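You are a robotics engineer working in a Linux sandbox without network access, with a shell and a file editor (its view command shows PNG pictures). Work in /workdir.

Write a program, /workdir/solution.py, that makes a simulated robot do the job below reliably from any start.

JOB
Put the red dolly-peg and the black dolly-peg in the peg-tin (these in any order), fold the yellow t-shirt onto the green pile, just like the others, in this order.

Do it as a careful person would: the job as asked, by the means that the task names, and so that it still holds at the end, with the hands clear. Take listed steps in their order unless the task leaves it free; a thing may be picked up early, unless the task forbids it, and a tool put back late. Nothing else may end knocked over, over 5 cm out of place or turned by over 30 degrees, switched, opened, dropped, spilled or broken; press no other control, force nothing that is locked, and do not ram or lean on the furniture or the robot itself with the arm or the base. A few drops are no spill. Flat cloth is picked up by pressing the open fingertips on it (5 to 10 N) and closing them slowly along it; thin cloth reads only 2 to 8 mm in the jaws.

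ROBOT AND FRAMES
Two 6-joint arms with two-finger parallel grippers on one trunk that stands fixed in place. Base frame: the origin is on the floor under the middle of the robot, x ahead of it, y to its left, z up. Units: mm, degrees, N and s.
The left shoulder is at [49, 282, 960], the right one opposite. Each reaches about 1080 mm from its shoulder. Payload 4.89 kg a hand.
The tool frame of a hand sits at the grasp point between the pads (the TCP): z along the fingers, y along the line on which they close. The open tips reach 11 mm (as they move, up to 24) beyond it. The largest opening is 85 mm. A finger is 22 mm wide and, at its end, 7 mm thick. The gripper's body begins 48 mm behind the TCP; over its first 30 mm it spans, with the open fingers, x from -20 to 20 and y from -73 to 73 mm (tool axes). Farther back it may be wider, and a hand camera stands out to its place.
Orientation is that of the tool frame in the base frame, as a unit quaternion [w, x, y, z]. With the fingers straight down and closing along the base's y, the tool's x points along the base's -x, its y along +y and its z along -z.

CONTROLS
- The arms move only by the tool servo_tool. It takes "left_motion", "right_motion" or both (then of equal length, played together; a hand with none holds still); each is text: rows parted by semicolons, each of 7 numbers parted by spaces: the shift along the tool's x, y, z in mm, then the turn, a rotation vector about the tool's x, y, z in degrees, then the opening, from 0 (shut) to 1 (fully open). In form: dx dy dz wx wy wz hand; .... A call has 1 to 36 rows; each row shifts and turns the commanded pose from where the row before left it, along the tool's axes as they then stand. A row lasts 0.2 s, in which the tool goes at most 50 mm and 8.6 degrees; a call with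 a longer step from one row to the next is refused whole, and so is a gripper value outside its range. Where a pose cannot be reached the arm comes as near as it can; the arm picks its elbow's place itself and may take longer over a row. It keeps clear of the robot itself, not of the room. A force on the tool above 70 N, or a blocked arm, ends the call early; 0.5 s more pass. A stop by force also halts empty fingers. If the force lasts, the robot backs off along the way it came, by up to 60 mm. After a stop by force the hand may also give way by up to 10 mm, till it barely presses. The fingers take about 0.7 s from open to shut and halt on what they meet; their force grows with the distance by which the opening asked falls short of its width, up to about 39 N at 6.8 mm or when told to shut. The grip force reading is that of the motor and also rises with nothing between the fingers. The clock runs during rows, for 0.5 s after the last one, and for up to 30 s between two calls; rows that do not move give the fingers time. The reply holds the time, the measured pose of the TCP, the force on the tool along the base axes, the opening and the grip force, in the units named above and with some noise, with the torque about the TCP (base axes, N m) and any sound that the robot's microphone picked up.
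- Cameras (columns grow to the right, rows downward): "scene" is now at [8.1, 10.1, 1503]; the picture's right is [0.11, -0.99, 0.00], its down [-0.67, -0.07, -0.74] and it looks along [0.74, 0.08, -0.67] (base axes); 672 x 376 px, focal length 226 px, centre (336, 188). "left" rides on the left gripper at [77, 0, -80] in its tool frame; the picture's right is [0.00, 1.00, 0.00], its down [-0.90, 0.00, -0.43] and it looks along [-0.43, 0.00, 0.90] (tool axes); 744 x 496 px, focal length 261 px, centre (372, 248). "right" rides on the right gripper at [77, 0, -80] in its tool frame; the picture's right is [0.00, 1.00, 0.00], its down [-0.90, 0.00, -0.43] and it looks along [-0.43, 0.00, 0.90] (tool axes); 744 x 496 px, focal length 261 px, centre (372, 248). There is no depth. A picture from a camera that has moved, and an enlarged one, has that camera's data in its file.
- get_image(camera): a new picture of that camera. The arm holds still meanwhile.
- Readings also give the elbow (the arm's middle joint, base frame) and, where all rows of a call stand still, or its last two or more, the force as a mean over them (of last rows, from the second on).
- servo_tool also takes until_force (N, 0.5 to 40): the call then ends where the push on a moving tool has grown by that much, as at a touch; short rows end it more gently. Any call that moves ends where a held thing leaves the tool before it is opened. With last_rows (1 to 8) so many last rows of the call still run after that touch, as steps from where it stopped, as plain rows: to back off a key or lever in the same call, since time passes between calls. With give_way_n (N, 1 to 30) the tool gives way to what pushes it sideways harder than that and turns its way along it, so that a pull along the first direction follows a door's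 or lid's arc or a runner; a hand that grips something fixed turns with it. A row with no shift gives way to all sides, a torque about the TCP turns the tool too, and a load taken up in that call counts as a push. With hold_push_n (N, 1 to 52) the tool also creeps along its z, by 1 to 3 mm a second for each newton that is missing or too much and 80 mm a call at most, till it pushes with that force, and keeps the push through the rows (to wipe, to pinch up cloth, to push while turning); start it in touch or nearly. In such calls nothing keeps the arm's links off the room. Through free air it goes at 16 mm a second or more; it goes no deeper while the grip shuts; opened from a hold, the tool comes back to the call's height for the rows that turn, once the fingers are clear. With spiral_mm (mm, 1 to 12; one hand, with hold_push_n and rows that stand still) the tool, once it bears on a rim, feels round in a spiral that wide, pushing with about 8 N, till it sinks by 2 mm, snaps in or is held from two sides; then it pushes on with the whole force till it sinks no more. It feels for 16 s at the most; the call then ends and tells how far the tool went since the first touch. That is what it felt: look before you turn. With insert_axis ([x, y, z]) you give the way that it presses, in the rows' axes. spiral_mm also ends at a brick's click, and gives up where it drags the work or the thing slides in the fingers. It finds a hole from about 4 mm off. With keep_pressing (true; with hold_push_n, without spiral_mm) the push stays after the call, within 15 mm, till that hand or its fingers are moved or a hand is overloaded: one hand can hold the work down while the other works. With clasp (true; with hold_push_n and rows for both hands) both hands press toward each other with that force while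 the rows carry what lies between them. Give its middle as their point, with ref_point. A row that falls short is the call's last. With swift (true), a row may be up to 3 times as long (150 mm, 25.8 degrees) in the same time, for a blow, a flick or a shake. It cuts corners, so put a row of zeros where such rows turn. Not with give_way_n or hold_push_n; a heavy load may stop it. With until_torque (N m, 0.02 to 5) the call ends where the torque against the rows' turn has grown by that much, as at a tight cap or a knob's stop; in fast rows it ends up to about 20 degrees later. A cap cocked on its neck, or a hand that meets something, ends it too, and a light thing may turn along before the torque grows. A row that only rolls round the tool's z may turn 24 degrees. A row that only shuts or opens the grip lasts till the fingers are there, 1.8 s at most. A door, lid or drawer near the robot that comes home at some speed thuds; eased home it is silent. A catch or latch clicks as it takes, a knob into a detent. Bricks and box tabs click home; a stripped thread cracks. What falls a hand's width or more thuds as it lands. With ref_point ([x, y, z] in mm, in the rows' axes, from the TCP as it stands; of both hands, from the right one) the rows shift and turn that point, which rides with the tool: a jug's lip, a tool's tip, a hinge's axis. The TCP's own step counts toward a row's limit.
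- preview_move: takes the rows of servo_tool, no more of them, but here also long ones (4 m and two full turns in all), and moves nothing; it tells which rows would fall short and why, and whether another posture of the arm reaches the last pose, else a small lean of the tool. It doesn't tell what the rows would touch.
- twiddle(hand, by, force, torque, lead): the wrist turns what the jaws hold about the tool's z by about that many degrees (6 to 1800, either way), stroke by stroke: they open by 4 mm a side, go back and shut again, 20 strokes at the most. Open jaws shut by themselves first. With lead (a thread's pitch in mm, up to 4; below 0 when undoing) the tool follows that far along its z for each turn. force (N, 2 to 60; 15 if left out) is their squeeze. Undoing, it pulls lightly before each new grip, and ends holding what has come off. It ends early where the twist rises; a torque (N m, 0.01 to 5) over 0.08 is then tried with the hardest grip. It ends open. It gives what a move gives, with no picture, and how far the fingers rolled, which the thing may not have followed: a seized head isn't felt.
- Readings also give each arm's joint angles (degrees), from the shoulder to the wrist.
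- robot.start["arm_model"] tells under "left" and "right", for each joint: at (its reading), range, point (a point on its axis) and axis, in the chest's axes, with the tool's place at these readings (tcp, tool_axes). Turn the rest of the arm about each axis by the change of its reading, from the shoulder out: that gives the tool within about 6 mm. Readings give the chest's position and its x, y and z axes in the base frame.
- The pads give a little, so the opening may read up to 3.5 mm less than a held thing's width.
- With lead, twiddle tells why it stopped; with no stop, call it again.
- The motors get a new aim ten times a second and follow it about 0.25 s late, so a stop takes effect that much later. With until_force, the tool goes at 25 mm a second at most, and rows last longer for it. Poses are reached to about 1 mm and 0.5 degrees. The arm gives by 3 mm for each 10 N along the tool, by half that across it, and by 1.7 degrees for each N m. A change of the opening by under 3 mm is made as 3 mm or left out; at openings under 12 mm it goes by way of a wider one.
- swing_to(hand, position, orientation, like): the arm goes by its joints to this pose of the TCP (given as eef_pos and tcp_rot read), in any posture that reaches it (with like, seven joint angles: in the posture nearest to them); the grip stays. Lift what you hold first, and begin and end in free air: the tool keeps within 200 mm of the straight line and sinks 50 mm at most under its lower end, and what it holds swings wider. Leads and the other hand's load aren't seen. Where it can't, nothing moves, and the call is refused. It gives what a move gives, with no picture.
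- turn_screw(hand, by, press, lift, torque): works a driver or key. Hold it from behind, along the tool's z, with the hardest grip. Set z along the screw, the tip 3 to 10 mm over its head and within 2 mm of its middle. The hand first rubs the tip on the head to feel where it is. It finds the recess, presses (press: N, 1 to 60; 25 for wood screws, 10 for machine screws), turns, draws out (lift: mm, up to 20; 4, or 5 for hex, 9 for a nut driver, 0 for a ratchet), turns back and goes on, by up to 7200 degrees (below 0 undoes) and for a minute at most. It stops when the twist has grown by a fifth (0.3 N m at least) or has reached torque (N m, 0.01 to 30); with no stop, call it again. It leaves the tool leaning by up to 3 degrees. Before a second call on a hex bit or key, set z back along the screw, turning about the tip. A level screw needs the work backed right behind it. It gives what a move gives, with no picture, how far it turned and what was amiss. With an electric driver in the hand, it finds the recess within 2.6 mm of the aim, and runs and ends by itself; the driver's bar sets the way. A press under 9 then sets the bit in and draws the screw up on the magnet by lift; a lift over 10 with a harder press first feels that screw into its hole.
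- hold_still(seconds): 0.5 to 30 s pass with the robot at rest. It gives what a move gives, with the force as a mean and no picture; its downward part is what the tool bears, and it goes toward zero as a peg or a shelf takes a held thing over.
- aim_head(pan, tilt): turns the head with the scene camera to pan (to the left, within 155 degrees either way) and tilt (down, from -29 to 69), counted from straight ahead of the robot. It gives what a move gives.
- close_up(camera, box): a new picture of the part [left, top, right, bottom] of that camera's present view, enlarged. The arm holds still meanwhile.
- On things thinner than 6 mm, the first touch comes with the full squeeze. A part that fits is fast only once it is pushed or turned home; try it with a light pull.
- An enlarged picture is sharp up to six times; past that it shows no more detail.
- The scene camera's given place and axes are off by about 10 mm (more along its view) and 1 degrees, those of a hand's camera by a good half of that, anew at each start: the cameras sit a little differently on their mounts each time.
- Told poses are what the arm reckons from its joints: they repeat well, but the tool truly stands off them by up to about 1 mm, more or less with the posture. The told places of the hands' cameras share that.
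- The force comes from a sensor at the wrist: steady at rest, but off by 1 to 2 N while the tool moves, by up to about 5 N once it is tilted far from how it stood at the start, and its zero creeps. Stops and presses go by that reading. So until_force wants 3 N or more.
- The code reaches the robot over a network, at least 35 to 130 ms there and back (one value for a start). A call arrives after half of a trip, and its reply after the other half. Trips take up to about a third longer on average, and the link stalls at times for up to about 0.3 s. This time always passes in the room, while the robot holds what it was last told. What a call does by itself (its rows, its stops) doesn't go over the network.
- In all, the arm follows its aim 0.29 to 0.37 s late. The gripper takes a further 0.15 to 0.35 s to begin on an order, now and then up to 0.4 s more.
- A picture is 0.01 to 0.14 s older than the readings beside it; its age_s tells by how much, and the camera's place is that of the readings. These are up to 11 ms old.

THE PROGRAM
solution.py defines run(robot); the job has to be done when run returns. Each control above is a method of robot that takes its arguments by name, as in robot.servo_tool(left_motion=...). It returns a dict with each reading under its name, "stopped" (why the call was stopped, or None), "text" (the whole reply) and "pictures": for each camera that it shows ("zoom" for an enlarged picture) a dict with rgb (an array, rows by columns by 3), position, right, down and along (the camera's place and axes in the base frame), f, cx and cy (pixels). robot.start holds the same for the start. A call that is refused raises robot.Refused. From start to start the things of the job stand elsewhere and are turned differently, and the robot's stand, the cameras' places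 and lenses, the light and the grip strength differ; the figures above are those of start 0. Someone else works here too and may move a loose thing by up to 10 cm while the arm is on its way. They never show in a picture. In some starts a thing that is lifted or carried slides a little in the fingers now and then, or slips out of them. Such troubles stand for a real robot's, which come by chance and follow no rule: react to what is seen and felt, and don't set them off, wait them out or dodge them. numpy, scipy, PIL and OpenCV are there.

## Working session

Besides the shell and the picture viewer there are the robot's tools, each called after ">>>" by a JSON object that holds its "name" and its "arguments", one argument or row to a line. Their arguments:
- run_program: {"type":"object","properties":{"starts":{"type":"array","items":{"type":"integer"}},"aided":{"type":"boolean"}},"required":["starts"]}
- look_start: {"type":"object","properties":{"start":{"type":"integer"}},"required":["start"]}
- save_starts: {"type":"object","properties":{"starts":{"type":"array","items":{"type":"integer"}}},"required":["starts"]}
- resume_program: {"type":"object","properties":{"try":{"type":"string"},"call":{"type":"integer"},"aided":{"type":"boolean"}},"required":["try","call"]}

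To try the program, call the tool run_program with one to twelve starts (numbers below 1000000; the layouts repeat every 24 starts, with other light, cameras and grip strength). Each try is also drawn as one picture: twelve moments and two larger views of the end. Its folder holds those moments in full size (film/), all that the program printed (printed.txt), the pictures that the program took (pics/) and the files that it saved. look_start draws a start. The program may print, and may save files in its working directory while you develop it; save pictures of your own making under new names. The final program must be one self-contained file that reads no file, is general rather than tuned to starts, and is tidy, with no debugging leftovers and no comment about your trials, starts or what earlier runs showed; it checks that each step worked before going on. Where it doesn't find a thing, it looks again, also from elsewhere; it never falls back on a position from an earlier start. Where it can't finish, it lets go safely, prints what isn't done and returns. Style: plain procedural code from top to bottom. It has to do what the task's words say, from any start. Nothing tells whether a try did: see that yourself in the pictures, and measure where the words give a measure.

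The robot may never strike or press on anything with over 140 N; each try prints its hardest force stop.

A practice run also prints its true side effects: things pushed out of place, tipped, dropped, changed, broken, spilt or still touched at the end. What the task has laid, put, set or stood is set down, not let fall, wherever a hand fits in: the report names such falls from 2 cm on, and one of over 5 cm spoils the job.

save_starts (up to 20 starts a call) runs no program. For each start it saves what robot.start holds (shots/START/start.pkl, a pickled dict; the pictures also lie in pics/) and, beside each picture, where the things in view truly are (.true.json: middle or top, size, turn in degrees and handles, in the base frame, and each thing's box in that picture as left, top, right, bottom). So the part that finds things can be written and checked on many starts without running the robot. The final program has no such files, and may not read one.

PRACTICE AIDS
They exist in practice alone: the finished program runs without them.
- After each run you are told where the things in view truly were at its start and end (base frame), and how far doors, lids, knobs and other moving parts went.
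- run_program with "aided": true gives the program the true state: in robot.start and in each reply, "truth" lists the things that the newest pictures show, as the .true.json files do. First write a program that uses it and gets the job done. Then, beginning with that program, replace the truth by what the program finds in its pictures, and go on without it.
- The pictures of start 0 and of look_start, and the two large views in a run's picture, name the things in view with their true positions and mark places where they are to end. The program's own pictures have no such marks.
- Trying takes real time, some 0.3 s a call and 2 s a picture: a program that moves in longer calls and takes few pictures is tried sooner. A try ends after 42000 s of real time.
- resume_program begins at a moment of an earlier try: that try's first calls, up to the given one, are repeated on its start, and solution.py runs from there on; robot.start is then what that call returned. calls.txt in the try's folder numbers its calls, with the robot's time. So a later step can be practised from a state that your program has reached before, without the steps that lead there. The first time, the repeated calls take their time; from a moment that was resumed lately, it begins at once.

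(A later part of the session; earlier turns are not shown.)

```bash
cd /workdir; cat src/c_pegs.py
```

```text
# ---------------------------------------------------------------- the room

PEG_LENGTH, PEG_WIDTH = 100.0, 16.0
BOX_SIZES = {"blue": (165.0, 96.0, 40.0), "green": (202.0, 170.0, 40.0)}
SHADED_FOOT = {"blue": 5.5, "green": 0.0}


def table_view():
    """An enlarged scene picture of the table."""
    near, right, left = S.get("edges", (560.0, -800.0, 800.0))
    return take("scene", [above((x, y), 0.0) for x in (near - 20, 1250.0) for y in (right + 100, left)])


def table_ends(picture):
    """The table's right and left ends."""
    cells = grid((640, -1300), (1150, 1300), 5.0)
    top = np.any([colours(picture)[colour] for colour in ("bare", "green", "yellow")], 0)
    ys = cells[0, :, 1][blobs(from_above(picture, top, cells, S["table"]).mean(0) > 0.3)[0]]
    return ys[0], ys[-1]


def table_front(pictures, middle):
    """The table's near edge, where pictures from above turn from floor to table."""
    cells = grid((450, middle - 300), (720, middle + 300), 2.0)
    light = np.median(np.hstack([from_above(p, colours(p)["light"], cells, S["table"]) for p in pictures]), axis=1)
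    return cells[np.argmax(light[4:] - light[:-4]) + 2, 0, 0]


def on_table(picture):
    """The pixels that show the table or what stands on it."""
    near, right, left = S["edges"]
    pixels = np.stack(np.meshgrid(*map(np.arange, picture["rgb"].shape[1::-1])), -1)
    spots = on_level(picture, pixels, S["table"])
    return ((spots > (near - 5, right)) & (spots < (1350.0, left))).all(-1) & (rays(picture, pixels)[1][..., 2] < -0.2)


def box_outline(box, level):
    """Points round a box (x, y, heading, length, width, height) with rounded corners, at a height over the table."""
    ahead = direction(box[2])
    arc = np.stack([direction(a) for a in np.arange(7.5, 360, 15)])
    local = np.sign(arc) * (np.array(box[3:5]) / 2 - 12.0) + 12.0 * arc
    return np.c_[box[:2] + local @ np.stack([ahead, leftward(ahead)]), np.full(len(arc), S["table"] + level)]


def find_box(picture, colour):
    """The tin (blue) or the pile (green) as (x, y, heading, length, width, height), or None."""
    masks = colours(picture)
    parts = blobs(morph(masks[colour] & on_table(picture), cv2.MORPH_CLOSE, 2), 60)
    if not parts:
        return None
    pixels = np.argwhere(parts[0])[:, ::-1]
    sizes = np.array(BOX_SIZES[colour])
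    middle, _, _, angle = rectangle(on_level(picture, pixels, S["table"] + sizes[2] / 2))
    probes = np.stack([direction(a) for a in np.arange(0, 360, 7.5)], 1)
    extent = (pixels @ probes).max(0) + 0.5
    pixel_size = np.linalg.norm(above(middle, 0.0) - picture["position"]) / picture["f"]

    def misfit(box):
        outline = project(picture, np.concatenate([box_outline(box, SHADED_FOOT[colour]), box_outline(box, box[5])]))
        return np.concatenate([((outline @ probes).max(0) - extent) * pixel_size, (box[3:] - sizes) * (3, 3, 5)])

    fits = [least_squares(misfit, [*middle, angle + turn, *sizes], loss="soft_l1", f_scale=2.0) for turn in (0, 45, 90)]
    best = min(fits, key=lambda fit: fit.cost)
    return best.x if np.abs(best.fun).mean() < 4.0 else None


def find_pile(picture):
    """The pile as a box whose heading points to the collars."""
    box = find_box(picture, "green")
    if box is None:
        return None
    cells = grid(box[:2] - 110, box[:2] + 110, 2.0)
    printed = from_above(picture, colours(picture)["purple"], cells, S["table"] + box[5]) > 0.5
    to_collar = box[:2] - cells[printed].mean(0) if printed.sum() > 30 else np.array([1.0, 0.0])
    box[2] = wrap(box[2] + (0 if direction(box[2]) @ to_collar > 0 else 180))
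    return box


def in_box(box, points, margin=0.0):
    ahead = direction(box[2])
    local = (np.asarray(points)[..., :2] - box[:2]) @ np.stack([ahead, leftward(ahead)], 1)
    return (np.abs(local) < box[3:5] / 2 + margin).all(-1)


def bar_scores(image, step, angle):
    """How much more of an image's value lies on a peg-sized bar than round it, for every place of the bar."""
    offsets = grid((-66, -66), (66 + step, 66 + step), step)
    along, across = np.abs(offsets @ direction(angle)), np.abs(offsets @ leftward(direction(angle)))
    bar = np.clip(PEG_LENGTH / 2 + 1 - along, 0, 2) * np.clip(PEG_WIDTH / 2 + 1 - across, 0, 2)
    border = ((along < 45) & (across > 13) & (across < 20)) | ((along > 55) & (along < 63) & (across < 8))
    return cv2.filter2D(image, -1, (bar / bar.sum() - border / border.sum()).astype(np.float32))


def best_bar(picture, image, low, high, z, allowed):
    """The score, the middle and the heading of the likeliest peg at a level, among the allowed places."""
    angles = np.arange(0.0, 180.0, 7.5)
    for step in (2.0, 1.0):
        cells = grid(low, high, step)
        seen = from_above(picture, image, cells, z)
        scores = np.stack([bar_scores(seen, step, angle) for angle in angles]) * allowed(cells)
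        k, i, j = np.unravel_index(scores.argmax(), scores.shape)
        low, high, angle = cells[i, j] - 75, cells[i, j] + 75, angles[k]
        angles = angle + np.arange(-6.0, 6.1, 1.5)
    return scores[k, i, j], np.array([*cells[i, j], z]), angle


def peg_likeness(picture, colour):
    masks = colours(picture)
    if colour == "red":
        return masks["red"].astype(np.float32)
    return np.clip((0.55 - masks["light"]) / 0.25, 0, 1) * masks["black"]


def find_peg(picture, colour, near=None):
    """A peg on the table or on the pile as (middle, heading), or None."""
    front, right, left = S["edges"]
    pile, z = S["pile"], S["table"] + PEG_WIDTH / 2
    low, high = np.array([front - 60, right]), np.array([1300.0, left])
    if near is not None:
        low, high = np.maximum(low, near[:2] - 190), np.minimum(high, near[:2] + 190)
    likeness = peg_likeness(picture, colour)

    def free(cells):
        return ((cells[..., 0] > front + 8) & (cells[..., 1] > right + 20) & (cells[..., 1] < left - 20)
                & ~in_box(S["tin"], cells, 15.0) & ~in_box(pile, cells, 8.0))

    score, middle, angle = max(
        best_bar(picture, likeness, low, high, z, free),
        best_bar(picture, likeness, pile[:2] - 190, pile[:2] + 190, z + pile[5], lambda cells: in_box(pile, cells, -5.0)),
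        key=lambda bar: bar[0])
    return (middle, angle) if score > 0.38 else None


def survey():
    """Calibrate the cameras, and find the table, the pile and the tin."""
    robot = S["robot"]
    note(robot.aim_head(pan=4.0, tilt=37.0))
    move({hand: parked(hand) for hand in HANDS}, speed=450.0)
    whole = take("scene")
    pictures = [table_view()]
    S["white"]["scene"] = table_colour(pictures[0])
    middle = 0.5 * np.mean(table_ends(whole))
    for x, apart, height, yaw, pitch in ((680, 220, 340, 0, -8), (660, 200, 260, 45, 0), (720, 200, 260, -45, -5),
                                         (660, 170, 170, 0, 10)):
        move({hand: (above((x, middle + apart * SIDE[hand]), height), tool(-SIDE[hand] * yaw, pitch), FULL_OPENING)
              for hand in HANDS}, speed=400.0)
        note(robot.hold_still(seconds=0.5))
        pictures += [take(hand) for hand in HANDS]
    if calibrate(pictures) < 0.5:
        print("The cameras' calibration is poor.")
    S["edges"] = (table_front(pictures[1:3], middle), *table_ends(whole))
    withdraw(HANDS)
    for attempt in range(3):
        picture = table_view() if attempt == 0 else hand_view("right", (700.0 + 120 * attempt, S["edges"][1] + 330), 380.0)
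        for name, box in (("pile", find_pile(picture)), ("tin", find_box(picture, "blue"))):
            if box is not None and name not in S:
                S[name] = box
        if "pile" in S and "tin" in S:
            return
    raise GiveUp("the pile or the tin was not found")


def hand_view(hand, spot, height, yaw=0.0):
    """A hand camera's picture of a spot on the table, from about that height."""
    position = above(spot, height)
    for _ in range(40):
        rotation = leant_tool(hand, position, yaw)
        if np.degrees(np.arccos(-rotation[2, 2])) < 16 and reach_left(hand, position, rotation) > 0:
            break
        position[:2] -= 15.0 * direction(outward(hand, position))
    move({hand: (position, rotation, FULL_OPENING)}, speed=400.0)
    return take(hand)


# ---------------------------------------------------------------- pegs

def hand_shape(opening):
    """Points on the outside of a gripper, in its tool frame."""
    half = opening / 2
    sections = np.array([(tip_reach(opening), 11, half + 7), (-12, 11, half + 14), (-27, 14, half + 32), (-48, 20, 58),
                         (-66, 20, 69), (-90, 38, 69)])
    levels = np.arange(sections[0, 0], -91, -9.0)
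    thick, wide = (np.interp(-levels, -sections[:, 0], sections[:, k]) for k in (1, 2))
    points = [(a * min(t, 20 if abs(b) == 1 else 40), b * w, z) for z, t, w in zip(levels, thick, wide)
              for a in (-1, 1) for b in (-1, -0.5, 0.5, 1)]
    points += [(x, y, z) for x in (62, 95) for y in (-16, 16) for z in (-68, -110)]
    points += [(-68, y, z) for y in (-22, 22) for z in (-92, -135)]
    return np.array(points, float)


def box_distance(box, points):
    """How far points lie outside a box's outline; below zero inside it."""
    ahead = direction(box[2])
    local = np.abs((points[..., :2] - box[:2]) @ np.stack([ahead, leftward(ahead)], 1)) - (box[3:5] / 2 - 12.0)
    return np.linalg.norm(np.maximum(local, 0), axis=-1) + np.minimum(local.max(-1), 0) - 12.0


def tin_clearance(points):
    """The least gap that each set of points keeps to the tin's floor and wall and to the pile."""
    tin, pile = S["tin"], S["pile"]
    height, inside = points[..., 2] - S["table"], -box_distance(tin, points) - 3.0
    wall = np.where(inside > 0, np.hypot(inside, np.maximum(height - tin[5], 0)), np.maximum(height - tin[5], inside))
    shirts = np.hypot(np.maximum(box_distance(pile, points), 0), np.maximum(height - pile[5], 0))
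    return np.minimum(np.minimum(wall, shirts), 3 * (height - 4.0)).min(-1)


def peg_grip(middle, yaw, pitch, offset):
    """The tool pose that holds a lying peg at an offset along it, with the tips just clear of what it lies on."""
    rotation = spin(UP, yaw) @ spin([0, 1, 0], -pitch) @ tool(0.0)
    angle = np.radians(np.abs(pitch))
    depth = tip_reach(PEG_WIDTH) - (6.5 - 11.0 * np.sin(angle)) / np.cos(angle)
    along = spin(UP, yaw)[..., 0] * np.asarray(offset)[..., None]
    return middle + along - rotation[..., 2] * np.asarray(depth)[..., None], rotation


def plan_placing(lying, peg=None, grip=None):
    """The grip (pitch, offset) and the tool pose that lay a peg low and clear in the tin, beside one lying there."""
    tin = S["tin"]
    random = np.random.default_rng(0)
    across = leftward(direction(tin[2]))
    across *= np.sign(across @ direction(outward("right", tin)))
    low = np.array([-25.0, -25.0, -35.0, -50.0, 1.0, -25.0, -22.0])
    high = np.array([25.0, 25.0, 35.0, 50.0, 32.0, 25.0, 22.0])
    if grip is not None:
        low[5:] = high[5:] = grip
    shape = hand_shape(PEG_WIDTH + 12)
    best = None
    for flip in (0.0, 180.0):
        samples = random.uniform(low, high, (2500, 7))
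        for spread in (0.12, 0.06, 0.03, 0.0):
            lengthwise, sideways, turn, roll, gap, pitch, offset = samples.T
            yaw = tin[2] + flip + turn
            axis = spin(UP, yaw)[..., 0]
            middle = np.c_[tin[:2] + np.outer(lengthwise, direction(tin[2])) + np.outer(sideways, across),
                           S["table"] + 4.0 + PEG_WIDTH / 2 + gap]
            position, rotation = peg_grip(middle, yaw, pitch, offset)
            rolled = Rotation.from_rotvec(axis * roll[:, None], degrees=True).as_matrix()
            position, rotation = middle + (rolled @ (position - middle)[..., None])[..., 0], rolled @ rotation
            stretch = np.minimum(reach_left("right", position, rotation), reach_left("right", position + 45 * UP, rotation))
            if peg is not None:
                picks = [reach_left("right", *peg_grip(peg[0], peg[1] + turned + 0 * yaw, pitch, offset)) for turned in (0, 180)]
                stretch = np.minimum(stretch, np.maximum(*picks) - 12.0)
            ends = middle[:, None] + axis[:, None] * np.array([-1.0, 1.0])[:, None] * (PEG_LENGTH / 2 - 4)
            room = np.minimum(-box_distance(tin, ends).max(-1) - 13.0,
                              tin_clearance(position[:, None] + shape @ rotation.transpose(0, 2, 1)))
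            if lying is None:
                crowding = 0.1 * np.abs(sideways - 20.0)
            else:
                off_line = (ends[..., :2] - lying[0][:2]) @ leftward(direction(lying[1]))
                crowding = 0.2 * np.clip(22.0 - (off_line * np.sign(off_line.sum(-1))[:, None]).min(-1), 0, 25)
            merit = (np.minimum(room, 7.0) + 3.0 * np.minimum(room - 3.5, 0) + 2.0 * np.minimum(stretch - 5.0, 0) - crowding
                     - 0.25 * gap - 0.6 * np.maximum(gap - 15.0, 0) - 0.05 * (np.abs(pitch) + np.abs(offset)) - 0.03 * np.abs(roll))
            order = np.argsort(-merit)[:25]
            k = order[0]
            if stretch[k] > 2 and room[k] > 2 and (best is None or merit[k] > best[0]):
                best = merit[k], (pitch[k], offset[k]), position[k], rotation[k]
            samples = np.clip(np.repeat(samples[order], 40, 0) + random.normal(size=(1000, 7)) * spread * (high - low), low, high)
    return best and best[1:]


def look_for_peg(colour):
    """Find a peg with the scene camera, else with the hands' cameras."""
    peg = find_peg(table_view(), colour)
    for hand in HANDS:
        if peg is None:
            peg = find_peg(hand_view(hand, (760.0, np.mean(S["edges"][1:]) + 220 * SIDE[hand]), 330.0), colour)
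            withdraw([hand])
    return peg


def pick_peg(hand, colour, peg, grip):
    """Take a peg up from where a close look shows it; tell whether it is held."""
    for looks in range(4):
        poses = [peg_grip(peg[0], peg[1] + turned, *grip) for turned in (0.0, 180.0)]
        position, rotation = max(poses, key=lambda pose: min(reach_left(hand, *pose), 15) - 0.01 * abs(posture(hand, *pose)[1])
                                 - 5 * looks * np.abs(pose[1] - S["aim"][hand][1]).sum())
        if reach_left(hand, position, rotation) < 3:
            return False
        hover = position + 75.0 * UP
        if looks and np.linalg.norm(hover - place(hand)) < 14.0:
            break
        move({hand: [(hover + 50 * UP * (place(hand)[2] > hover[2] + 60), rotation, 60.0), (hover, None, None)]}, speed=350.0)
        peg = find_peg(take(hand), colour, peg[0])
        if peg is None:
            return False
    else:
        return False
    move({hand: [(position + 45 * UP, rotation, 31.0), (position + 14 * UP, None, None)]}, speed=100.0)
    move({hand: (position, None, None)}, speed=25.0, until_force=6.0)
    set_opening({hand: 0.0})
    move({hand: (above(position, 95.0 + position[2] - S["table"] - 26), None, None)}, speed=120.0)
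    return holds_peg(hand)


def holds_peg(hand):
    return 8.0 < grip_width(hand) < 22.0


def relay_peg(hand, colour, peg):
    """Bring a peg to where the right hand can take it in any grip."""
    other = find_peg(table_view(), "black" if colour == "red" else "red")
    spots = [np.array([x, S["pile"][1] + y]) for y in (270.0, 340.0) for x in (720.0, 790.0, 670.0)]
    spots = [spot for spot in spots if other is None or np.linalg.norm(spot - other[0][:2]) > 110] or spots
    spot = min(spots, key=lambda spot: abs(spot[1]))
    spot = above((spot[0], max(spot[1], -120.0) if hand == "left" else spot[1]), PEG_WIDTH / 2)
    for pitch in (0.0, 15.0, 30.0):
        if max(reach_left(hand, *peg_grip(peg[0], peg[1] + turned, pitch, 0.0)) for turned in (0, 180)) > 15:
            break
    if pick_peg(hand, colour, peg, (pitch, 0.0)):
        position, rotation = peg_grip(spot, outward(hand, spot) / 2, pitch, 0.0)
        move({hand: [(position + 85 * UP, rotation, None), (position + 12 * UP, None, None)]}, speed=160.0)
        move({hand: (position, None, None)}, speed=25.0, until_force=4.0)
    set_opening({hand: 34.0})
    withdraw([hand])


def lay_peg_in_tin(lying, grip):
    """Carry the held peg to the tin, as it now stands, and let go of it on the tin's floor; tell whether that was done."""
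    for attempt in range(3):
        plan = plan_placing(lying, grip=grip)
        if plan is None:
            raise GiveUp("the tin is out of reach")
        position, rotation = plan[1:]
        back = np.array([*direction(outward("right", position)), 0.0])
        if attempt == 0:
            move({"right": (np.array([*(position - 230 * back)[:2], S["table"] + 130]), rotation, None)}, speed=200.0)
        if not holds_peg("right"):
            return False
        seen = find_box(take("right"), "blue")
        if seen is None or np.linalg.norm(seen[:2] - S["tin"][:2]) < 12:
            break
        S["tin"] = seen
    move({"right": [(position + 80 * UP - 25 * back, rotation, None), (position + 45 * UP, None, None)]}, speed=160.0)
    if not holds_peg("right"):
        return False
    move({"right": (position, None, None)}, speed=25.0, until_force=4.0)
    set_opening({"right": PEG_WIDTH + 12})
    move({"right": [(place("right") + 45 * UP, None, None), (position + 110 * UP - 60 * back, None, None)]}, speed=100.0)
    return True


def peg_in_tin(colour):
    """Look into the tin from close by; return the peg as (middle, heading) if it lies there."""
    tin = S["tin"]
    spot = above(tin[:2] - 150 * direction(outward("right", tin)), 230.0)
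    move({"right": (spot, leant_tool("right", spot, outward("right", spot)), FULL_OPENING)}, speed=350.0)
    picture = take("right", np.concatenate([box_outline(tin, -20.0), box_outline(tin, 70.0)]))
    likeness = colours(picture)["red" if colour == "red" else "soot"]
    score, middle, angle = best_bar(picture, likeness, tin[:2] - 150, tin[:2] + 150, S["table"] + 14.0,
                                    lambda cells: in_box(tin, cells))
    return (middle, angle) if score > 0.5 else None


def put_pegs_in_tin():
    """Put both pegs in the tin; return the colours of those that are not there."""
    waiting, lying = ["red", "black"], None
    for _ in range(10):
        if not waiting:
            break
        colour = waiting[0]
        seen = find_box(table_view(), "blue")
        S["tin"] = S["tin"] if seen is None else seen
        peg = look_for_peg(colour)
        released = False
        if peg is not None:
            plan = plan_placing(lying, peg=peg)
            if plan is None:
                relay_peg("left" if peg[0][1] > 0 else "right", colour, peg)
                continue
            released = pick_peg("right", colour, peg, plan[0]) and lay_peg_in_tin(lying, plan[0])
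        seen = peg_in_tin(colour) if released or peg is None else None
        withdraw(["right"])
        if seen is not None or (released and find_peg(table_view(), colour) is None):
            waiting.remove(colour)
            lying = seen
        else:
            waiting.reverse()
    return waiting
```

```bash
cd /workdir; cat src/d_shirt.py
```

```text
# ---------------------------------------------------------------- seeing the shirt

CELL = 2.0
BODY_WIDTH, BODY_LENGTH = 316.0, 438.0


def cloth_pixels(picture):
    """The pixels that show the yellow shirt, with its print."""
    if "cloth" not in picture:
        masks = colours(picture)
        parts = blobs(morph(masks["yellow"], cv2.MORPH_CLOSE, 2), 40)
        cloth = np.any([part for part in parts if part.sum() > 0.05 * parts[0].sum()] or [masks["yellow"] & False], 0)
        bridged = morph(cloth | masks["purple"], cv2.MORPH_CLOSE, 5) & morph(masks["purple"], cv2.MORPH_DILATE, 6)
        picture["cloth"] = ndimage.binary_fill_holes(ndimage.binary_propagation(cloth, mask=cloth | bridged))
    return picture["cloth"]


def table_cells():
    near, right, left = S["edges"]
    return grid((near - 60, right), (1300.0, left), CELL)


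def value_at(image, spots):
    """An image of the table's cells, read at spots."""
    index = (np.asarray(spots) - (S["edges"][0] - 60, S["edges"][1])) / CELL
    return ndimage.map_coordinates(image, np.moveaxis(index, -1, 0), order=1, mode="nearest")


def clear_pixels(picture):
    """The pixels in which a hand's own fingers cannot be."""
    rows, columns = np.indices(picture["rgb"].shape[:2])
    return (rows < picture["cy"] + 0.14 * picture["f"]) | (np.abs(columns - picture["cx"]) > 0.9 * picture["f"])


def footprint(pictures, level, pixels=cloth_pixels):
    """The cells that the shirt, or another thing's pixels, cover at a level over the table in all pictures that show them."""
    cells, z = table_cells(), S["table"] + level
    shown, denied = np.zeros((2, *cells.shape[:2]), bool)
    for picture in pictures:
        cloth = pixels(picture)
        shown |= from_above(picture, cloth, cells, z) > 0.5
        if picture["camera"] != "scene":
            denied |= from_above(picture, clear_pixels(picture) & ~cloth, cells, z) > 0.5
    parts = blobs(morph(shown & ~denied, cv2.MORPH_OPEN, 1), 300)
    return ndimage.binary_fill_holes(parts[0]) if parts else None


def heights(pictures, mask, base):
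    """The height of the cloth over each cell, from where its weave matches in two pictures."""
    part = ndimage.find_objects(morph(mask, cv2.MORPH_DILATE, 8).astype(int))[0]
    cells, weight = table_cells()[part], morph(mask, cv2.MORPH_ERODE, 1)[part].astype(np.float32)
    shades = [np.log(cv2.GaussianBlur(p["rgb"].astype(np.float32), (0, 0), 0.6)[..., :2].mean(2) + 6.0) for p in pictures]
    levels = np.arange(-4.0, 70.0, 2.0)
    scores = []
    for level in levels:
        seen = [from_above(p, shade, cells, S["table"] + base + level) for p, shade in zip(pictures, shades)]
        a, b = (np.clip(s - cv2.GaussianBlur(s, (0, 0), 2.5), -0.05, 0.05) * weight for s in seen)
        ab, aa, bb = (cv2.GaussianBlur(v, (0, 0), 4.0) for v in (a * b, a * a, b * b))
        scores.append(ab / np.sqrt(aa * bb + 1e-12) - 0.001 * level)
    result = np.zeros(mask.shape)
    result[part] = ndimage.median_filter(levels[np.argmax(scores, 0)], 5)
    return result * mask


def outline_of(mask):
    """Points about 2 mm apart round a footprint, anticlockwise."""
    contour = max(cv2.findContours(mask.astype(np.uint8), cv2.RETR_EXTERNAL, cv2.CHAIN_APPROX_NONE)[0], key=len)[:, 0]
    points = ndimage.gaussian_filter1d(table_cells()[contour[:, 1], contour[:, 0]], 1.5, axis=0, mode="wrap")
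    points = points if cv2.contourArea(points.astype(np.float32), True) > 0 else points[::-1]
    run = np.concatenate([[0.0], np.cumsum(np.linalg.norm(np.diff(points, axis=0), axis=1))])
    return np.stack([np.interp(np.arange(0.0, run[-1], CELL), run, points[:, k]) for k in (0, 1)], 1)


def corners_of(outline):
    """The outline's outer corners as (tip, outward direction, degrees by which the outline turns there)."""
    before, after = outline - np.roll(outline, 17, 0), np.roll(outline, -17, 0) - outline
    turn = wrap(np.degrees(np.arctan2(*after.T[::-1]) - np.arctan2(*before.T[::-1])))
    peaks = np.nonzero((turn >= ndimage.maximum_filter1d(turn, 25, mode="wrap")) & (turn > 27))[0]
    return [(outline[k], unit(unit(before[k]) - unit(after[k])), turn[k]) for k in peaks]


def describe(pictures, level=3.0, base=0.0):
    """What two pictures from above show of the shirt, or None."""
    mask = footprint(pictures, base + level)
    if mask is None:
        return None
    cells, outline = table_cells(), outline_of(mask)
    printed = np.any([from_above(p, colours(p)["purple"], cells, S["table"] + base + level) > 0.5 for p in pictures], 0)
    inside = CELL * (ndimage.distance_transform_edt(mask) - ndimage.distance_transform_edt(~mask) + 0.5 - mask)
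    return dict(spots=cells[mask], middle=cells[mask].mean(0), outline=outline, corners=corners_of(outline), inside=inside,
                height=heights(pictures, mask, base), print=cells[printed & (inside > 6)])


def look_down(middle):
    """Pictures of both hands' cameras from high over the near half of the table, either side of a y."""
    goals = {}
    for hand in HANDS:
        position = above((S["edges"][0] + 140, middle + 150.0 * SIDE[hand]), 390.0)
        while reach_left(hand, position, tool(0.0, 9.0)) < 10:
            position[:2] -= 10.0 * direction(outward(hand, position))
        goals[hand] = position, tool(0.0, 9.0), FULL_OPENING
    travel(goals)
    return [take(hand) for hand in HANDS]


def look_at_shirt(middle=None, level=3.0, base=0.0):
    """The shirt as seen from above a y, or else from above where the scene camera shows it."""
    for _ in range(4):
        if middle is None:
            travel({hand: parked(hand) for hand in HANDS})
            rough = footprint([table_view()], 10.0)
            middle = np.mean(S["edges"][1:]) if rough is None else table_cells()[rough][:, 1].mean()
        seen = describe(look_down(middle), level, base)
        if seen is not None and abs(seen["middle"][1] - middle) < 130:
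            return seen
        middle = seen and seen["middle"][1]
    raise GiveUp("the shirt was not found on the table")


def hanging_shirt():
    """How far the shirt hangs below the two hands that hold it, and whether its print faces the robot."""
    top = np.mean([held_spot(hand) for hand in HANDS], 0)
    picture = take("scene", [top + (x, y, z) for x in (-60, 60) for y in (-340, 340) for z in (-520, 60)])
    cloth = cloth_pixels(picture)
    if not cloth.any():
        return 400.0, True
    origin, ways = rays(picture, np.argwhere(cloth)[:, ::-1])
    lowest = np.percentile(origin[2] + ways[:, 2] * (top[0] - origin[0]) / ways[:, 0], 0.1)
    return np.clip(top[2] - lowest, 150.0, 450.0), colours(picture)["purple"][cloth].mean() > 0.004


def find_hem(seen):
    """The flaw and the two corners of the edge that is most like a hem: flat, straight and between two parallel sides."""
    best = np.inf, None, None
    ups = np.arange(30.0, 160.0, 25.0)
    for first, second in itertools.permutations(seen["corners"], 2):
        span = second[0] - first[0]
        length, inward = np.linalg.norm(span), leftward(unit(span))
        if not 235 < length < 345:
            continue
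        edge = first[0] + np.linspace(0.08, 0.92, 16)[:, None] * span
        bulge = value_at(seen["inside"], edge)
        height = np.median(value_at(seen["height"], edge[2:-2] + np.array([16.0, 26.0, 36.0, 50.0, 70.0])[:, None, None] * inward))
        sides = np.array([value_at(seen["inside"], corner[0] + ups[:, None] * inward) for corner in (first, second)]).T
        slopes, starts = np.polyfit(ups, sides, 1)
        flaw = (abs(length - 305) / 30 + np.maximum(bulge / 15, -bulge / 4).mean() + max(height - 4, 0) / 3
                + (sides - starts - ups[:, None] * slopes).std(0).sum() / 2 + 8 * abs(slopes.sum()) + 4 * np.abs(slopes).max()
                + np.maximum(np.abs(starts - 3) - 8, 0).sum() / 5 + max(85000 - CELL ** 2 * len(seen["spots"]), 0) / 6000)
        if flaw < best[0]:
            best = flaw, first, second
    return best


def sleeve_ends(seen, first, second):
    """The tips that stand out farthest to either side of the body, well away from the hem between two spots."""
    across = unit(second - first)
    up = (seen["outline"] - first) @ leftward(across)
    upper = seen["outline"][up >= min(0.45 * up.max(), up.max())]
    return [tip_toward(seen, upper, unit(side * across + 0.25 * leftward(across))) for side in (-1, 1)]


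def trailing_tips(seen, ahead):
    """Of a shirt that was laid out in a direction, the tip that hung lowest and the held end that is farther from it."""
    lowest = tip_toward(seen, seen["outline"], -ahead)
    along = seen["outline"] @ ahead
    leading = seen["outline"][along > along.max() - 0.35 * np.ptp(along)]
    ends = [tip_toward(seen, leading, unit(side * leftward(ahead) + 0.3 * ahead)) for side in (-1, 1)]
    return [lowest, max(ends, key=lambda end: np.linalg.norm(end[0] - lowest[0]))]


def tip_toward(seen, points, way):
    """The outline's farthest point in a direction and the outward direction of the cloth that ends there."""
    tip = points[np.argmax(points @ way)]
    return tip, unit(tip - seen["spots"][np.linalg.norm(seen["spots"] - tip, axis=1) < 45].mean(0))


def far_tips(seen, turn):
    """The two ends of the footprint along its longest line, turned by some degrees."""
    outline = seen["outline"]
    distances = np.linalg.norm(outline[:, None] - outline, axis=2)
    a, b = np.unravel_index(distances.argmax(), distances.shape)
    way = direction(heading(outline[a] - outline[b]) + turn)
    return [(outline[np.argmax(side * outline @ way)], side * way) for side in (-1, 1)]


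def to_table(lie, local):
    """Spots of the shirt (across to its left, up from its hem) on the table, for a lie (x, y, heading, skew)."""
    local, ahead = np.asarray(local, float), direction(lie[2])
    return np.asarray(lie[:2]) + local[..., :1] * (leftward(ahead) + lie[3] * ahead) + local[..., 1:] * ahead


def to_shirt(lie, spots):
    ahead = direction(lie[2])
    across = (spots - lie[:2]) @ leftward(ahead)
    return np.stack([across, (spots - lie[:2]) @ ahead - lie[3] * across], -1)


def fit_shirt(seen):
    """The lie (x, y, heading, skew, width, where the hem ends) of an open shirt that fits best, and its misfit in mm."""
    def misfit(lie):
        half = [(lie[4] / 2, up) for up in range(50, 231, 30)] + [(across, lie[5]) for across in (20, 60, 100, 130)]
        half += [(125, 406), (100, 417), (75, 428), (52, BODY_LENGTH - 2), (15, 424)]
        local = np.array(half + [(-across, up) for across, up in half])
        return np.append(value_at(seen["inside"], to_table(lie, local)),
                         [0.4 * (lie[4] - BODY_WIDTH), 0.2 * (lie[5] - 10), 20 * lie[3]])

    fits = [least_squares(misfit, [*seen["middle"] - 230 * direction(turn), turn, 0.0, BODY_WIDTH, 10.0], loss="soft_l1",
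                          f_scale=4.0, x_scale=(1, 1, 0.3, 0.005, 1, 1), max_nfev=40)
            for turn in range(0, 360, 45)]
    best = min(fits, key=lambda fit: fit.cost)
    return best.x, np.abs(best.fun).mean()


def unevenness(seen, lie):
    """The height of the highest folds on the shirt's body."""
    return np.percentile(value_at(seen["height"], to_table(lie, grid((-120, 60), (121, 380), 8.0))), 95)
```

```bash
cd /workdir; cat src/e_cloth.py
```

```text
# ---------------------------------------------------------------- handling cloth

P = dict(opening=30.0, hem_open=33.0, hem_inset=26.0, relax=8.0, side_half=99.0, hem_half=96.0, attempts=1, check=3.0,
         side_in=9.0, side_up=32.0, sleeve_in=10.0, sleeve_up=305.0,
         pull_in=7.0, pull_open=34.0, pull_end=8.0, pull_tilt=40.0,
         top_in=8.0, top_open=30.0, top_across=69.0, top_end=13.0, top_tilt=55.0, top_back=0.0,
         grip_across=70.0, grip_gap=6.0, grip_pitch=70.0, beyond=10.0, fold_at=105.0, speed=150.0, cage_gap=-3.0, lay_height=12.0)


def tips_at(spot, height, rotation, opening):
    """The tool pose whose lowest point stands at a height, with the fingertips over a spot."""
    position = above(spot, 0.0) - tip_reach(opening) * rotation[..., 2]
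    position[..., 2] = S["table"] + height - (rotation[..., 2, :] @ hand_shape(opening).T).min(-1)
    return position, rotation, opening


def carried(hand, spot, height, rotation, room=26.0):
    """A waypoint with the shut fingertips over a spot and room to open them, leant outward as far as the arm's reach asks."""
    leant = spin([*leftward(direction(outward(hand, spot))), 0], -np.arange(0.0, 84.0, 2.0)) @ rotation
    position = tips_at(spot, height, leant, room)[0]
    k = np.argmax(np.minimum(reach_left(hand, position, leant), 14.0))
    return position[k], leant[k], 0.0


def possible(hand, pose, boxes=("pile", "tin")):
    """Whether the arm reaches a pose, with its gripper clear of the pile and the tin."""
    points = pose[0] + hand_shape(max(pose[2], 26.0)) @ pose[1].T
    return reach_left(hand, *pose[:2]) > 5 and not any(
        ((box_distance(S[box], points) < 10) & (points[:, 2] < S["table"] + S[box][5] + 1.5)).any() for box in boxes)


def ground(spot):
    """The height over the table of what lies under the cloth at a spot."""
    return S["pile"][5] + 2.0 if box_distance(S["pile"], spot) < 0 else 0.0


def stop(spot, height, turn=0.0, tilt=(0.0, 0.0)):
    """A stop on a hand's way: it has turned by some degrees there, and its fingers point aside by a vector of degrees."""
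    return spot, height, turn, np.asarray(tilt)


def job(spot, closing, stops, weight=0.3, upright=False):
    """A pinch at a spot, best closing along a heading, and the stops through which it is carried."""
    return dict(spot=spot, closing=closing, stops=stops, weight=weight, upright=upright)


def stances(hand, task):
    """The ways (cost, yaw, pitch, share of the tilts) in which a hand reaches a job's spot with both fingertips level."""
    offset, pitch = grid((-180, -35), (180, 36), 5.0).reshape(-1, 2).T
    yaw = wrap(offset + task["closing"])
    rotation = tool(yaw, pitch)
    low, high = (tips_at(task["spot"], ground(task["spot"]) + height, rotation, 30.0)[0] for height in (0.0, 70.0))
    fits = np.minimum(reach_left(hand, low, rotation), reach_left(hand, high, rotation)) > 8
    cost = (np.abs(pitch) + task["weight"] * np.abs(wrap(offset + 90, 180))
            + 0.3 * np.maximum(np.abs(posture(hand, low, rotation)[1]) - 100, 0))
    best = {}
    for k in np.argsort(cost):
        if fits[k]:
            best.setdefault((round(offset[k] / 22.5), round(pitch[k] / 15)), (cost[k], yaw[k], pitch[k]))
    shares = (1.0, 0.6, 0.2) if task["stops"][-1][3].any() else (1.0,)
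    return [(way[0] + 25.0 * (1 - share), *way[1:], share) for way in best.values() for share in shares]


def route(hand, task, yaw, pitch, share):
    """A hand's way of doing a job, or None if the arm cannot go it."""
    rotation, stops = tool(yaw, pitch), task["stops"]
    pitches = np.linspace(pitch, 0.0 if task["upright"] else pitch, len(stops))
    wanted = [tool(yaw + turn, kept, share * np.linalg.norm(tilt), heading(tilt)) for (_, _, turn, tilt), kept in zip(stops, pitches)]
    way = [carried(hand, spot, height, best) for (spot, height, _, _), best in zip(stops, wanted)]
    poses = [tips_at(task["spot"], ground(task["spot"]), rotation, 30.0)] + way
    if not all(possible(hand, pose) for pose in poses) or np.abs(np.diff([posture(hand, *pose[:2])[1] for pose in poses])).max() > 150:
        return None
    poses.append(drawn_back(hand, way[-1], 90.0, 0.0))
    return dict(spot=task["spot"], yaw=yaw, rotation=rotation, way=way, balls=[arm_balls(hand, *pose[:2]) for pose in poses],
                lean=max(np.degrees(Rotation.from_matrix(pose[1] @ best.T).magnitude()) for pose, best in zip(way, wanted)))


def plan_hands(tasks):
    """The cost and the routes of the best way in which hands do their jobs together, or (inf, None)."""
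    routes = {}
    options = [[(hand, way) for way in stances(hand, task)] for hand, task in tasks.items()]
    for choice in sorted(itertools.product(*options), key=lambda choice: sum(way[0] for _, way in choice))[:4000]:
        for hand, way in choice:
            if (hand, way) not in routes:
                routes[hand, way] = route(hand, tasks[hand], *way[1:])
        plan = {option[0]: routes[option] for option in choice}
        if all(plan.values()) and (len(plan) == 1 or arms_gap(*(plan[hand]["balls"] for hand in HANDS)) > 18):
            return sum(way[0] + 0.3 * plan[hand]["lean"] + 0.1 * np.linalg.norm(plan[hand]["spot"] - arm_base(hand)[:2])
                       for hand, way in choice), plan
    return np.inf, None


def cheapest(plans):
    return min(plans, key=lambda pair: pair[0], default=(np.inf, None))


def plan_jobs(*jobs):
    """Share one or two jobs between the hands in the best way."""
    return cheapest(plan_hands(dict(zip(hands, jobs))) for hands in (HANDS, HANDS[::-1]))


def holds_cloth(hand):
    return S["aim"][hand][2] < 1 and grip_width(hand) > 0.9


def held_spot(hand):
    position, rotation = S["aim"][hand][:2]
    return position + 22.0 * rotation[:, 2]


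def through(*steps):
    return {hand: [step[hand] for step in steps] for hand in steps[0]}


def pinch(plan, opening, thickness=0.0, least=2.4):
    """Press the open fingertips on the cloth and close them along it, anew and wider where a hand gets too little."""
    def poses(height, width):
        return {hand: tips_at(plan[hand]["spot"], ground(plan[hand]["spot"]) + thickness + height, plan[hand]["rotation"], width)
                for hand in hands}

    hands = list(plan)
    travel({**{hand: parked(hand) for hand in HANDS}, **poses(70.0, opening)})
    for wide in (opening, opening + 10.0):
        rows = path(poses(9.0, wide), 130.0)
        steps = [poses(height, wide) for height in (4.0, 1.0, -0.5)]
        steps += [poses(0.2 if k % 2 == 0 else -0.5, width) for k, width in enumerate((0.8 * wide, 0.6 * wide, 13.0, 0, 0, 0, 0))]
        play({hand: rows[hand] + [step[hand] for step in steps] for hand in hands})
        hands = [hand for hand in hands if not holds_cloth(hand) or grip_width(hand) < least]
        if not hands or wide > opening:
            break
        play(through(poses(3.0, wide), poses(9.0, wide + 10.0), poses(9.0, wide + 10.0)))
    weak = [hand for hand in plan if holds_cloth(hand) and S["reply"][hand + "_finger_force"] < 15]
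    if weak:
        play({hand: [(*S["aim"][hand][:2], width) for width in (max(grip_width(hand), 3.5) + 2.0, 0.0)] for hand in weak})
    return all(holds_cloth(hand) for hand in plan)


def drawn_back(hand, pose, distance, opening):
    """A pose with the fingers open and drawn back out of the cloth, within the arm's reach."""
    position = pose[0] - distance * unit(pose[1][:, 2] - 0.3 * UP)
    position[:2] -= np.clip(6.0 - posture(hand, position, pose[1])[0], 0, 40) * direction(outward(hand, position))
    return position, pose[1], opening


def let_go(rows, opening=28.0):
    """Play rows for the hands, then open the fingers and draw them back; tell whether that went as meant."""
    stopped = play({hand: rows[hand] + [drawn_back(hand, rows[hand][-1], distance, opening) for distance in (0.0, 12.0, 40.0, 70.0)]
                    for hand in rows})
    if stopped:
        set_down()
    return not stopped


def set_down():
    """Lay down whatever cloth the hands still hold: in place if it is low, else drawn out over the free table by one hand."""
    holding = [hand for hand in HANDS if holds_cloth(hand)]
    if holding and held_spot(holding[0])[2] > S["table"] + 140:
        hand, other = holding[0], OTHER[holding[0]]
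        set_opening({other: 40.0})
        move({other: [(place(other) + [*-60 * direction(outward(other, place(other))), 40], None, None), parked(other)]}, 400.0)
        upright = tool(outward(hand, place(hand)))
        middle, way = np.array([S["edges"][0] + 170, work_middle() + 50]), np.array([0.0, SIDE[hand]])
        move({hand: [carried(hand, middle + along * way, height, upright)
                     for along, height in ((-120, 480.0), (-120, 400.0), (60, 170.0), (240, 20.0))]})
    elif holding:
        move({hand: carried(hand, held_spot(hand)[:2], ground(held_spot(hand)) + 15.0, S["aim"][hand][1]) for hand in holding})
    set_opening({hand: max(S["aim"][hand][2], 34.0) for hand in HANDS})


def carry(plan, opening, thickness=0.0, speed=170.0):
    """Pinch, go the planned routes and let go; tell whether that went as planned."""
    if not (plan and pinch(plan, opening, thickness, 0.0)):
        set_down()
        return False
    return let_go(path({hand: plan[hand]["way"] for hand in plan}, speed))


# ---------------------------------------------------------------- spreading the shirt

def work_middle():
    """The y at which the shirt is spread and folded."""
    return float(np.clip(S["pile"][1] + 410.0, 0.0, 150.0))


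def drag_near(seen):
    """Draw the whole shirt over the table to where both hands reach it."""
    shift = np.array([S["edges"][0] + 170, work_middle()]) - seen["middle"]
    depth = value_at(seen["inside"], seen["spots"])
    spots = seen["spots"][(depth >= min(18, depth.max())) & (np.abs(box_distance(S["pile"], seen["spots"])) > 20)]
    closing = heading(far_tips(seen, 0.0)[0][1]) + 90
    for lead in (0.0, 0.25, 0.5, 1.0) if len(seen["spots"]) * CELL ** 2 < 50000 else (1.0, 0.5, 0.0):
        spot = spots[np.linalg.norm(spots - seen["middle"] - lead * shift, axis=1).argmin()]
        height = 14.0 + (S["pile"][5] + 20) * (box_distance(S["pile"], np.linspace(spot, spot + shift, 12)).min() < 50)
        plan = plan_jobs(job(spot, closing, [stop(spot, height), stop(spot + shift, height)]))[1]
        if plan:
            return carry(plan, 45.0, 3.0)
    raise GiveUp("the shirt lies out of reach")


def plan_hold(tips, inset, by_hem, swapped=False):
    """Plan to pinch two tips of the shirt and to lift it up between the hands, which face the robot side by side."""
    plans = []
    for left, right in (tips, tips[::-1]):
        spots = dict(left=left[0] - inset * left[1], right=right[0] - inset * right[1])
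        start, span = (spots["left"] + spots["right"]) / 2, spots["left"] - spots["right"]
        turn, apart = wrap(90 - heading(span)), np.linalg.norm(span) - 4
        if abs(turn) > 115 or (swapped and turn > -45):
            continue
        shift = np.array([S["edges"][0] + 130, work_middle()]) - start
        tasks = {}
        for hand, tip in zip(HANDS, (left, right)):
            stops = [stop(start + share * shift + SIDE[hand] * apart / 2 * direction(heading(span) + share * turn),
                          55 + 415 * share, share * turn) for share in (0.0, 0.25, 0.5, 0.75, 1.0)]
            tasks[hand] = job(spots[hand], heading(tip[1]) if by_hem else heading(span) + 90, stops, upright=True)
        plans.append(plan_hands(tasks))
    return cheapest(plans)


def both(middle, height, apart, line):
    """Waypoints that hold the shirt out along a heading (from the right hand to the left), each hand turned with it."""
    ways = {}
    for hand in HANDS:
        spot = middle + SIDE[hand] * apart / 2 * direction(line)
        ways[hand] = carried(hand, spot, height, tool(np.clip(line + S["twist"][hand], *outward(hand, spot) + np.array([-145, 145]))))
    return ways


def hold_up(plan):
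    """Lift the pinched shirt between the hands and pull it taut; return how far apart they are, or None if it slips."""
    if move({hand: plan[hand]["way"] for hand in HANDS}, speed=300.0) or not all(map(holds_cloth, HANDS)):
        return None
    S["twist"] = {hand: heading(-S["aim"][hand][1][:, 0]) - 90 for hand in HANDS}
    middle = (held_spot("left") + held_spot("right"))[:2] / 2
    apart = np.linalg.norm(held_spot("left") - held_spot("right"))
    play(through(*[both(middle, 470.0, wide, 90.0) for wide in np.arange(apart + 10, max(apart + 20, 540.0), 10.0)]), until_force=3.2)
    return np.linalg.norm(held_spot("left") - held_spot("right")) - P["relax"] if all(map(holds_cloth, HANDS)) else None


def laying_way(end, way, apart, length):
    """Waypoints that lower the held shirt till it touches and draw it out along a heading, to end at a spot."""
    ahead, line = direction(way), wrap(way, 180) + 90
    stops = [(length + 25, length + 25), (length - 5, length - 10)]
    stops += [(share * length, 6 + share * (length - 16)) for share in (0.75, 0.5, 0.25, 0.1, 0.0)]
    middle = (held_spot("left") + held_spot("right"))[:2] / 2
    turning = [both(middle + share * (end - stops[0][0] * ahead - middle), 470.0, apart, 90 + share * (line - 90))
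               for share in ((0.33, 0.67) if abs(line - 90) > 35 else ())]
    return through(*turning, *[both(end - behind * ahead, height, apart, line) for behind, height in stops])


def plan_laying(apart, length, ways, outline, margin, square):
    """Where the hands end and their heading on the way there, so that an outline (behind, aside) lies free and in reach."""
    near, _, left = S["edges"]
    ends = grid((near + 10, max(S["pile"][1] + 140, -200)), (1100.0, left - 100), 10.0).reshape(-1, 1, 2)
    choices = []
    for way in ways:
        ahead, across = direction(way), direction(wrap(way, 180) + 90)
        points = ends - outline[:, :1] * ahead + outline[:, 1:] * across
        room = np.min([box_distance(S["pile"], points) - 15, box_distance(S["tin"], points) - 15,
                       points[..., 0] - near - margin, left - 10 - points[..., 1]], 0).min(1)
        far = np.max([np.linalg.norm(ends[:, 0] - back * ahead + SIDE[hand] * apart / 2 * across - arm_base(hand)[:2], axis=1)
                      for hand in HANDS for back in (0.0, length + 25)], 0)
        if square:
            cost = far + 6.0 * abs(wrap(way, 180)) - 8 * np.minimum(room, 0) + np.abs(ends[:, 0, 1] - work_middle())
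        else:
            cost = far + 0.5 * abs(wrap(way, 180)) - 3 * np.minimum(room, 0) + 20 * np.maximum(far - 1058, 0)
        choices += [(cost[k], ends[k, 0], way) for k in np.argsort(cost)[:40]]
    for _, end, way in sorted(choices, key=lambda choice: choice[0]):
        poses = laying_way(end, way, apart, length)
        if (all(possible(hand, pose) for hand in HANDS for pose in poses[hand])
                and arms_gap(*([arm_balls(hand, *pose[:2]) for pose in poses[hand]] for hand in HANDS)) > 18):
            return end, way
    return None


def lay_out(apart, by_hem):
    """Lay the held shirt out; return where the hands ended and their heading, or None.

    Hanging by its hem with its front to the robot, it is laid face down. With its back to the robot it is laid sideways,
    so that the hands can change corners."""
    length, print_shows = hanging_shirt()
    ways, margin = np.arange(-30.0, 31.0, 7.5), np.clip(415.0 - length, 10.0, 30.0)
    half = [(behind, max(apart / 2 + 25, 200) if behind < 100 else 200) for behind in np.linspace(-15, length, 7)]
    if by_hem and print_shows:
        ways, margin = ways + 180, 14.0
        half = [(-15, 160), (100, 160), (210, 185), (255, 215), (295, 225), (320, 205), (345, 175), (370, 140), (388, 95), (405, 52)]
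    elif by_hem:
        ways, margin, half = [-89.0], 25.0, [(behind, 160) for behind in (-12, 200, length)]
    outline = np.array([(behind, aside * k) for behind, aside in half for k in (-1, 0, 1)])
    plan = plan_laying(apart, length, ways, outline, margin, by_hem and print_shows)
    say('lay', plan, apart, length, print_shows)
    if plan is None:
        set_down()
        return None
    rows = path(laying_way(*plan, apart, length), 230.0)
    for hand in HANDS if by_hem else ():
        position, rotation, _ = rows[hand][-1]
        rows[hand] += [(position - drop * UP, rotation, width) for drop, width in ((4, 0), (6, 0), (6.7, 16), (6, 28), (6.7, 34))]
    return plan if let_go(rows, 34.0 if by_hem else 28.0) else None


def next_hold(seen, held, laid, rounds):
    """The name of the next hold and the two tips that it takes, after a hold that was laid out or after none."""
    flaw, *hem = find_hem(seen)
    say('flaw', flaw)
    if flaw < 5.0 and (held == "sleeves" or (held == "hem" and abs(laid[1]) < 120)):
        return "hem", hem
    if flaw < 8.5:
        return "sleeves", sleeve_ends(seen, hem[0][0], hem[1][0])
    if held == "hem":
        return "sleeves", sleeve_ends(seen, laid[0], laid[0] + leftward(direction(laid[1])))
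    if held and rounds % 4 != 3:
        return "sleeves", trailing_tips(seen, direction(laid[1]))
    return "tips", far_tips(seen, 70.0 * bool(held))


def spread_shirt():
    """Lift the shirt by two tips, by its sleeves and by its hem in turn, till it lies flat; return what is seen and its lie."""
    held, laid, tries = None, None, 0
    for rounds in range(20):
        seen = look_at_shirt(laid and laid[0][1] - 200 * direction(laid[1])[1])
        lie, misfit = fit_shirt(seen)
        say('fit', lie, misfit, unevenness(seen, lie), len(seen["print"]))
        if (misfit < min(2.2 + 0.5 * tries, 3.5) and unevenness(seen, lie) < min(11 + 2 * tries, 16)
                and len(seen["print"]) < 60 and abs(wrap(lie[2])) < 45):
            return seen, lie
        step, tips = next_hold(seen, held, laid, rounds)
        by_hem = step == "hem"
        cost, plan = plan_hold(tips, P["hem_inset"] if by_hem else 20.0, by_hem, by_hem and held == "hem")
        for inset in () if by_hem or not held else (40.0, 65.0):
            plan = plan or plan_hold(tips, inset, False)[1]
        tag(step); say('cost', cost, np.array([tip[0] for tip in tips]), plan and {h: (r['spot'].round().tolist(), round(r['yaw']), round(r['lean'])) for h, r in plan.items()})
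        astray = np.linalg.norm(seen["middle"] - (S["edges"][0] + 170, work_middle()))
        if (plan is None and astray > 70) or (not held and cost > 215 and astray > 150):
            drag_near(seen)
            held = laid = None
            continue
        for turn in (30.0, -30.0, 60.0, -60.0, 90.0):
            if plan is None:
                step, by_hem, plan = "tips", False, plan_hold(far_tips(seen, turn), 20.0, False)[1]
        apart = hold_up(plan) if plan and pinch(plan, P["hem_open"] if by_hem else 32.0) else None
        if apart is None:
            set_down()
        laid = apart and lay_out(apart, by_hem)
        held = laid and step
        tries += by_hem
    raise GiveUp("the shirt could not be spread out")
```

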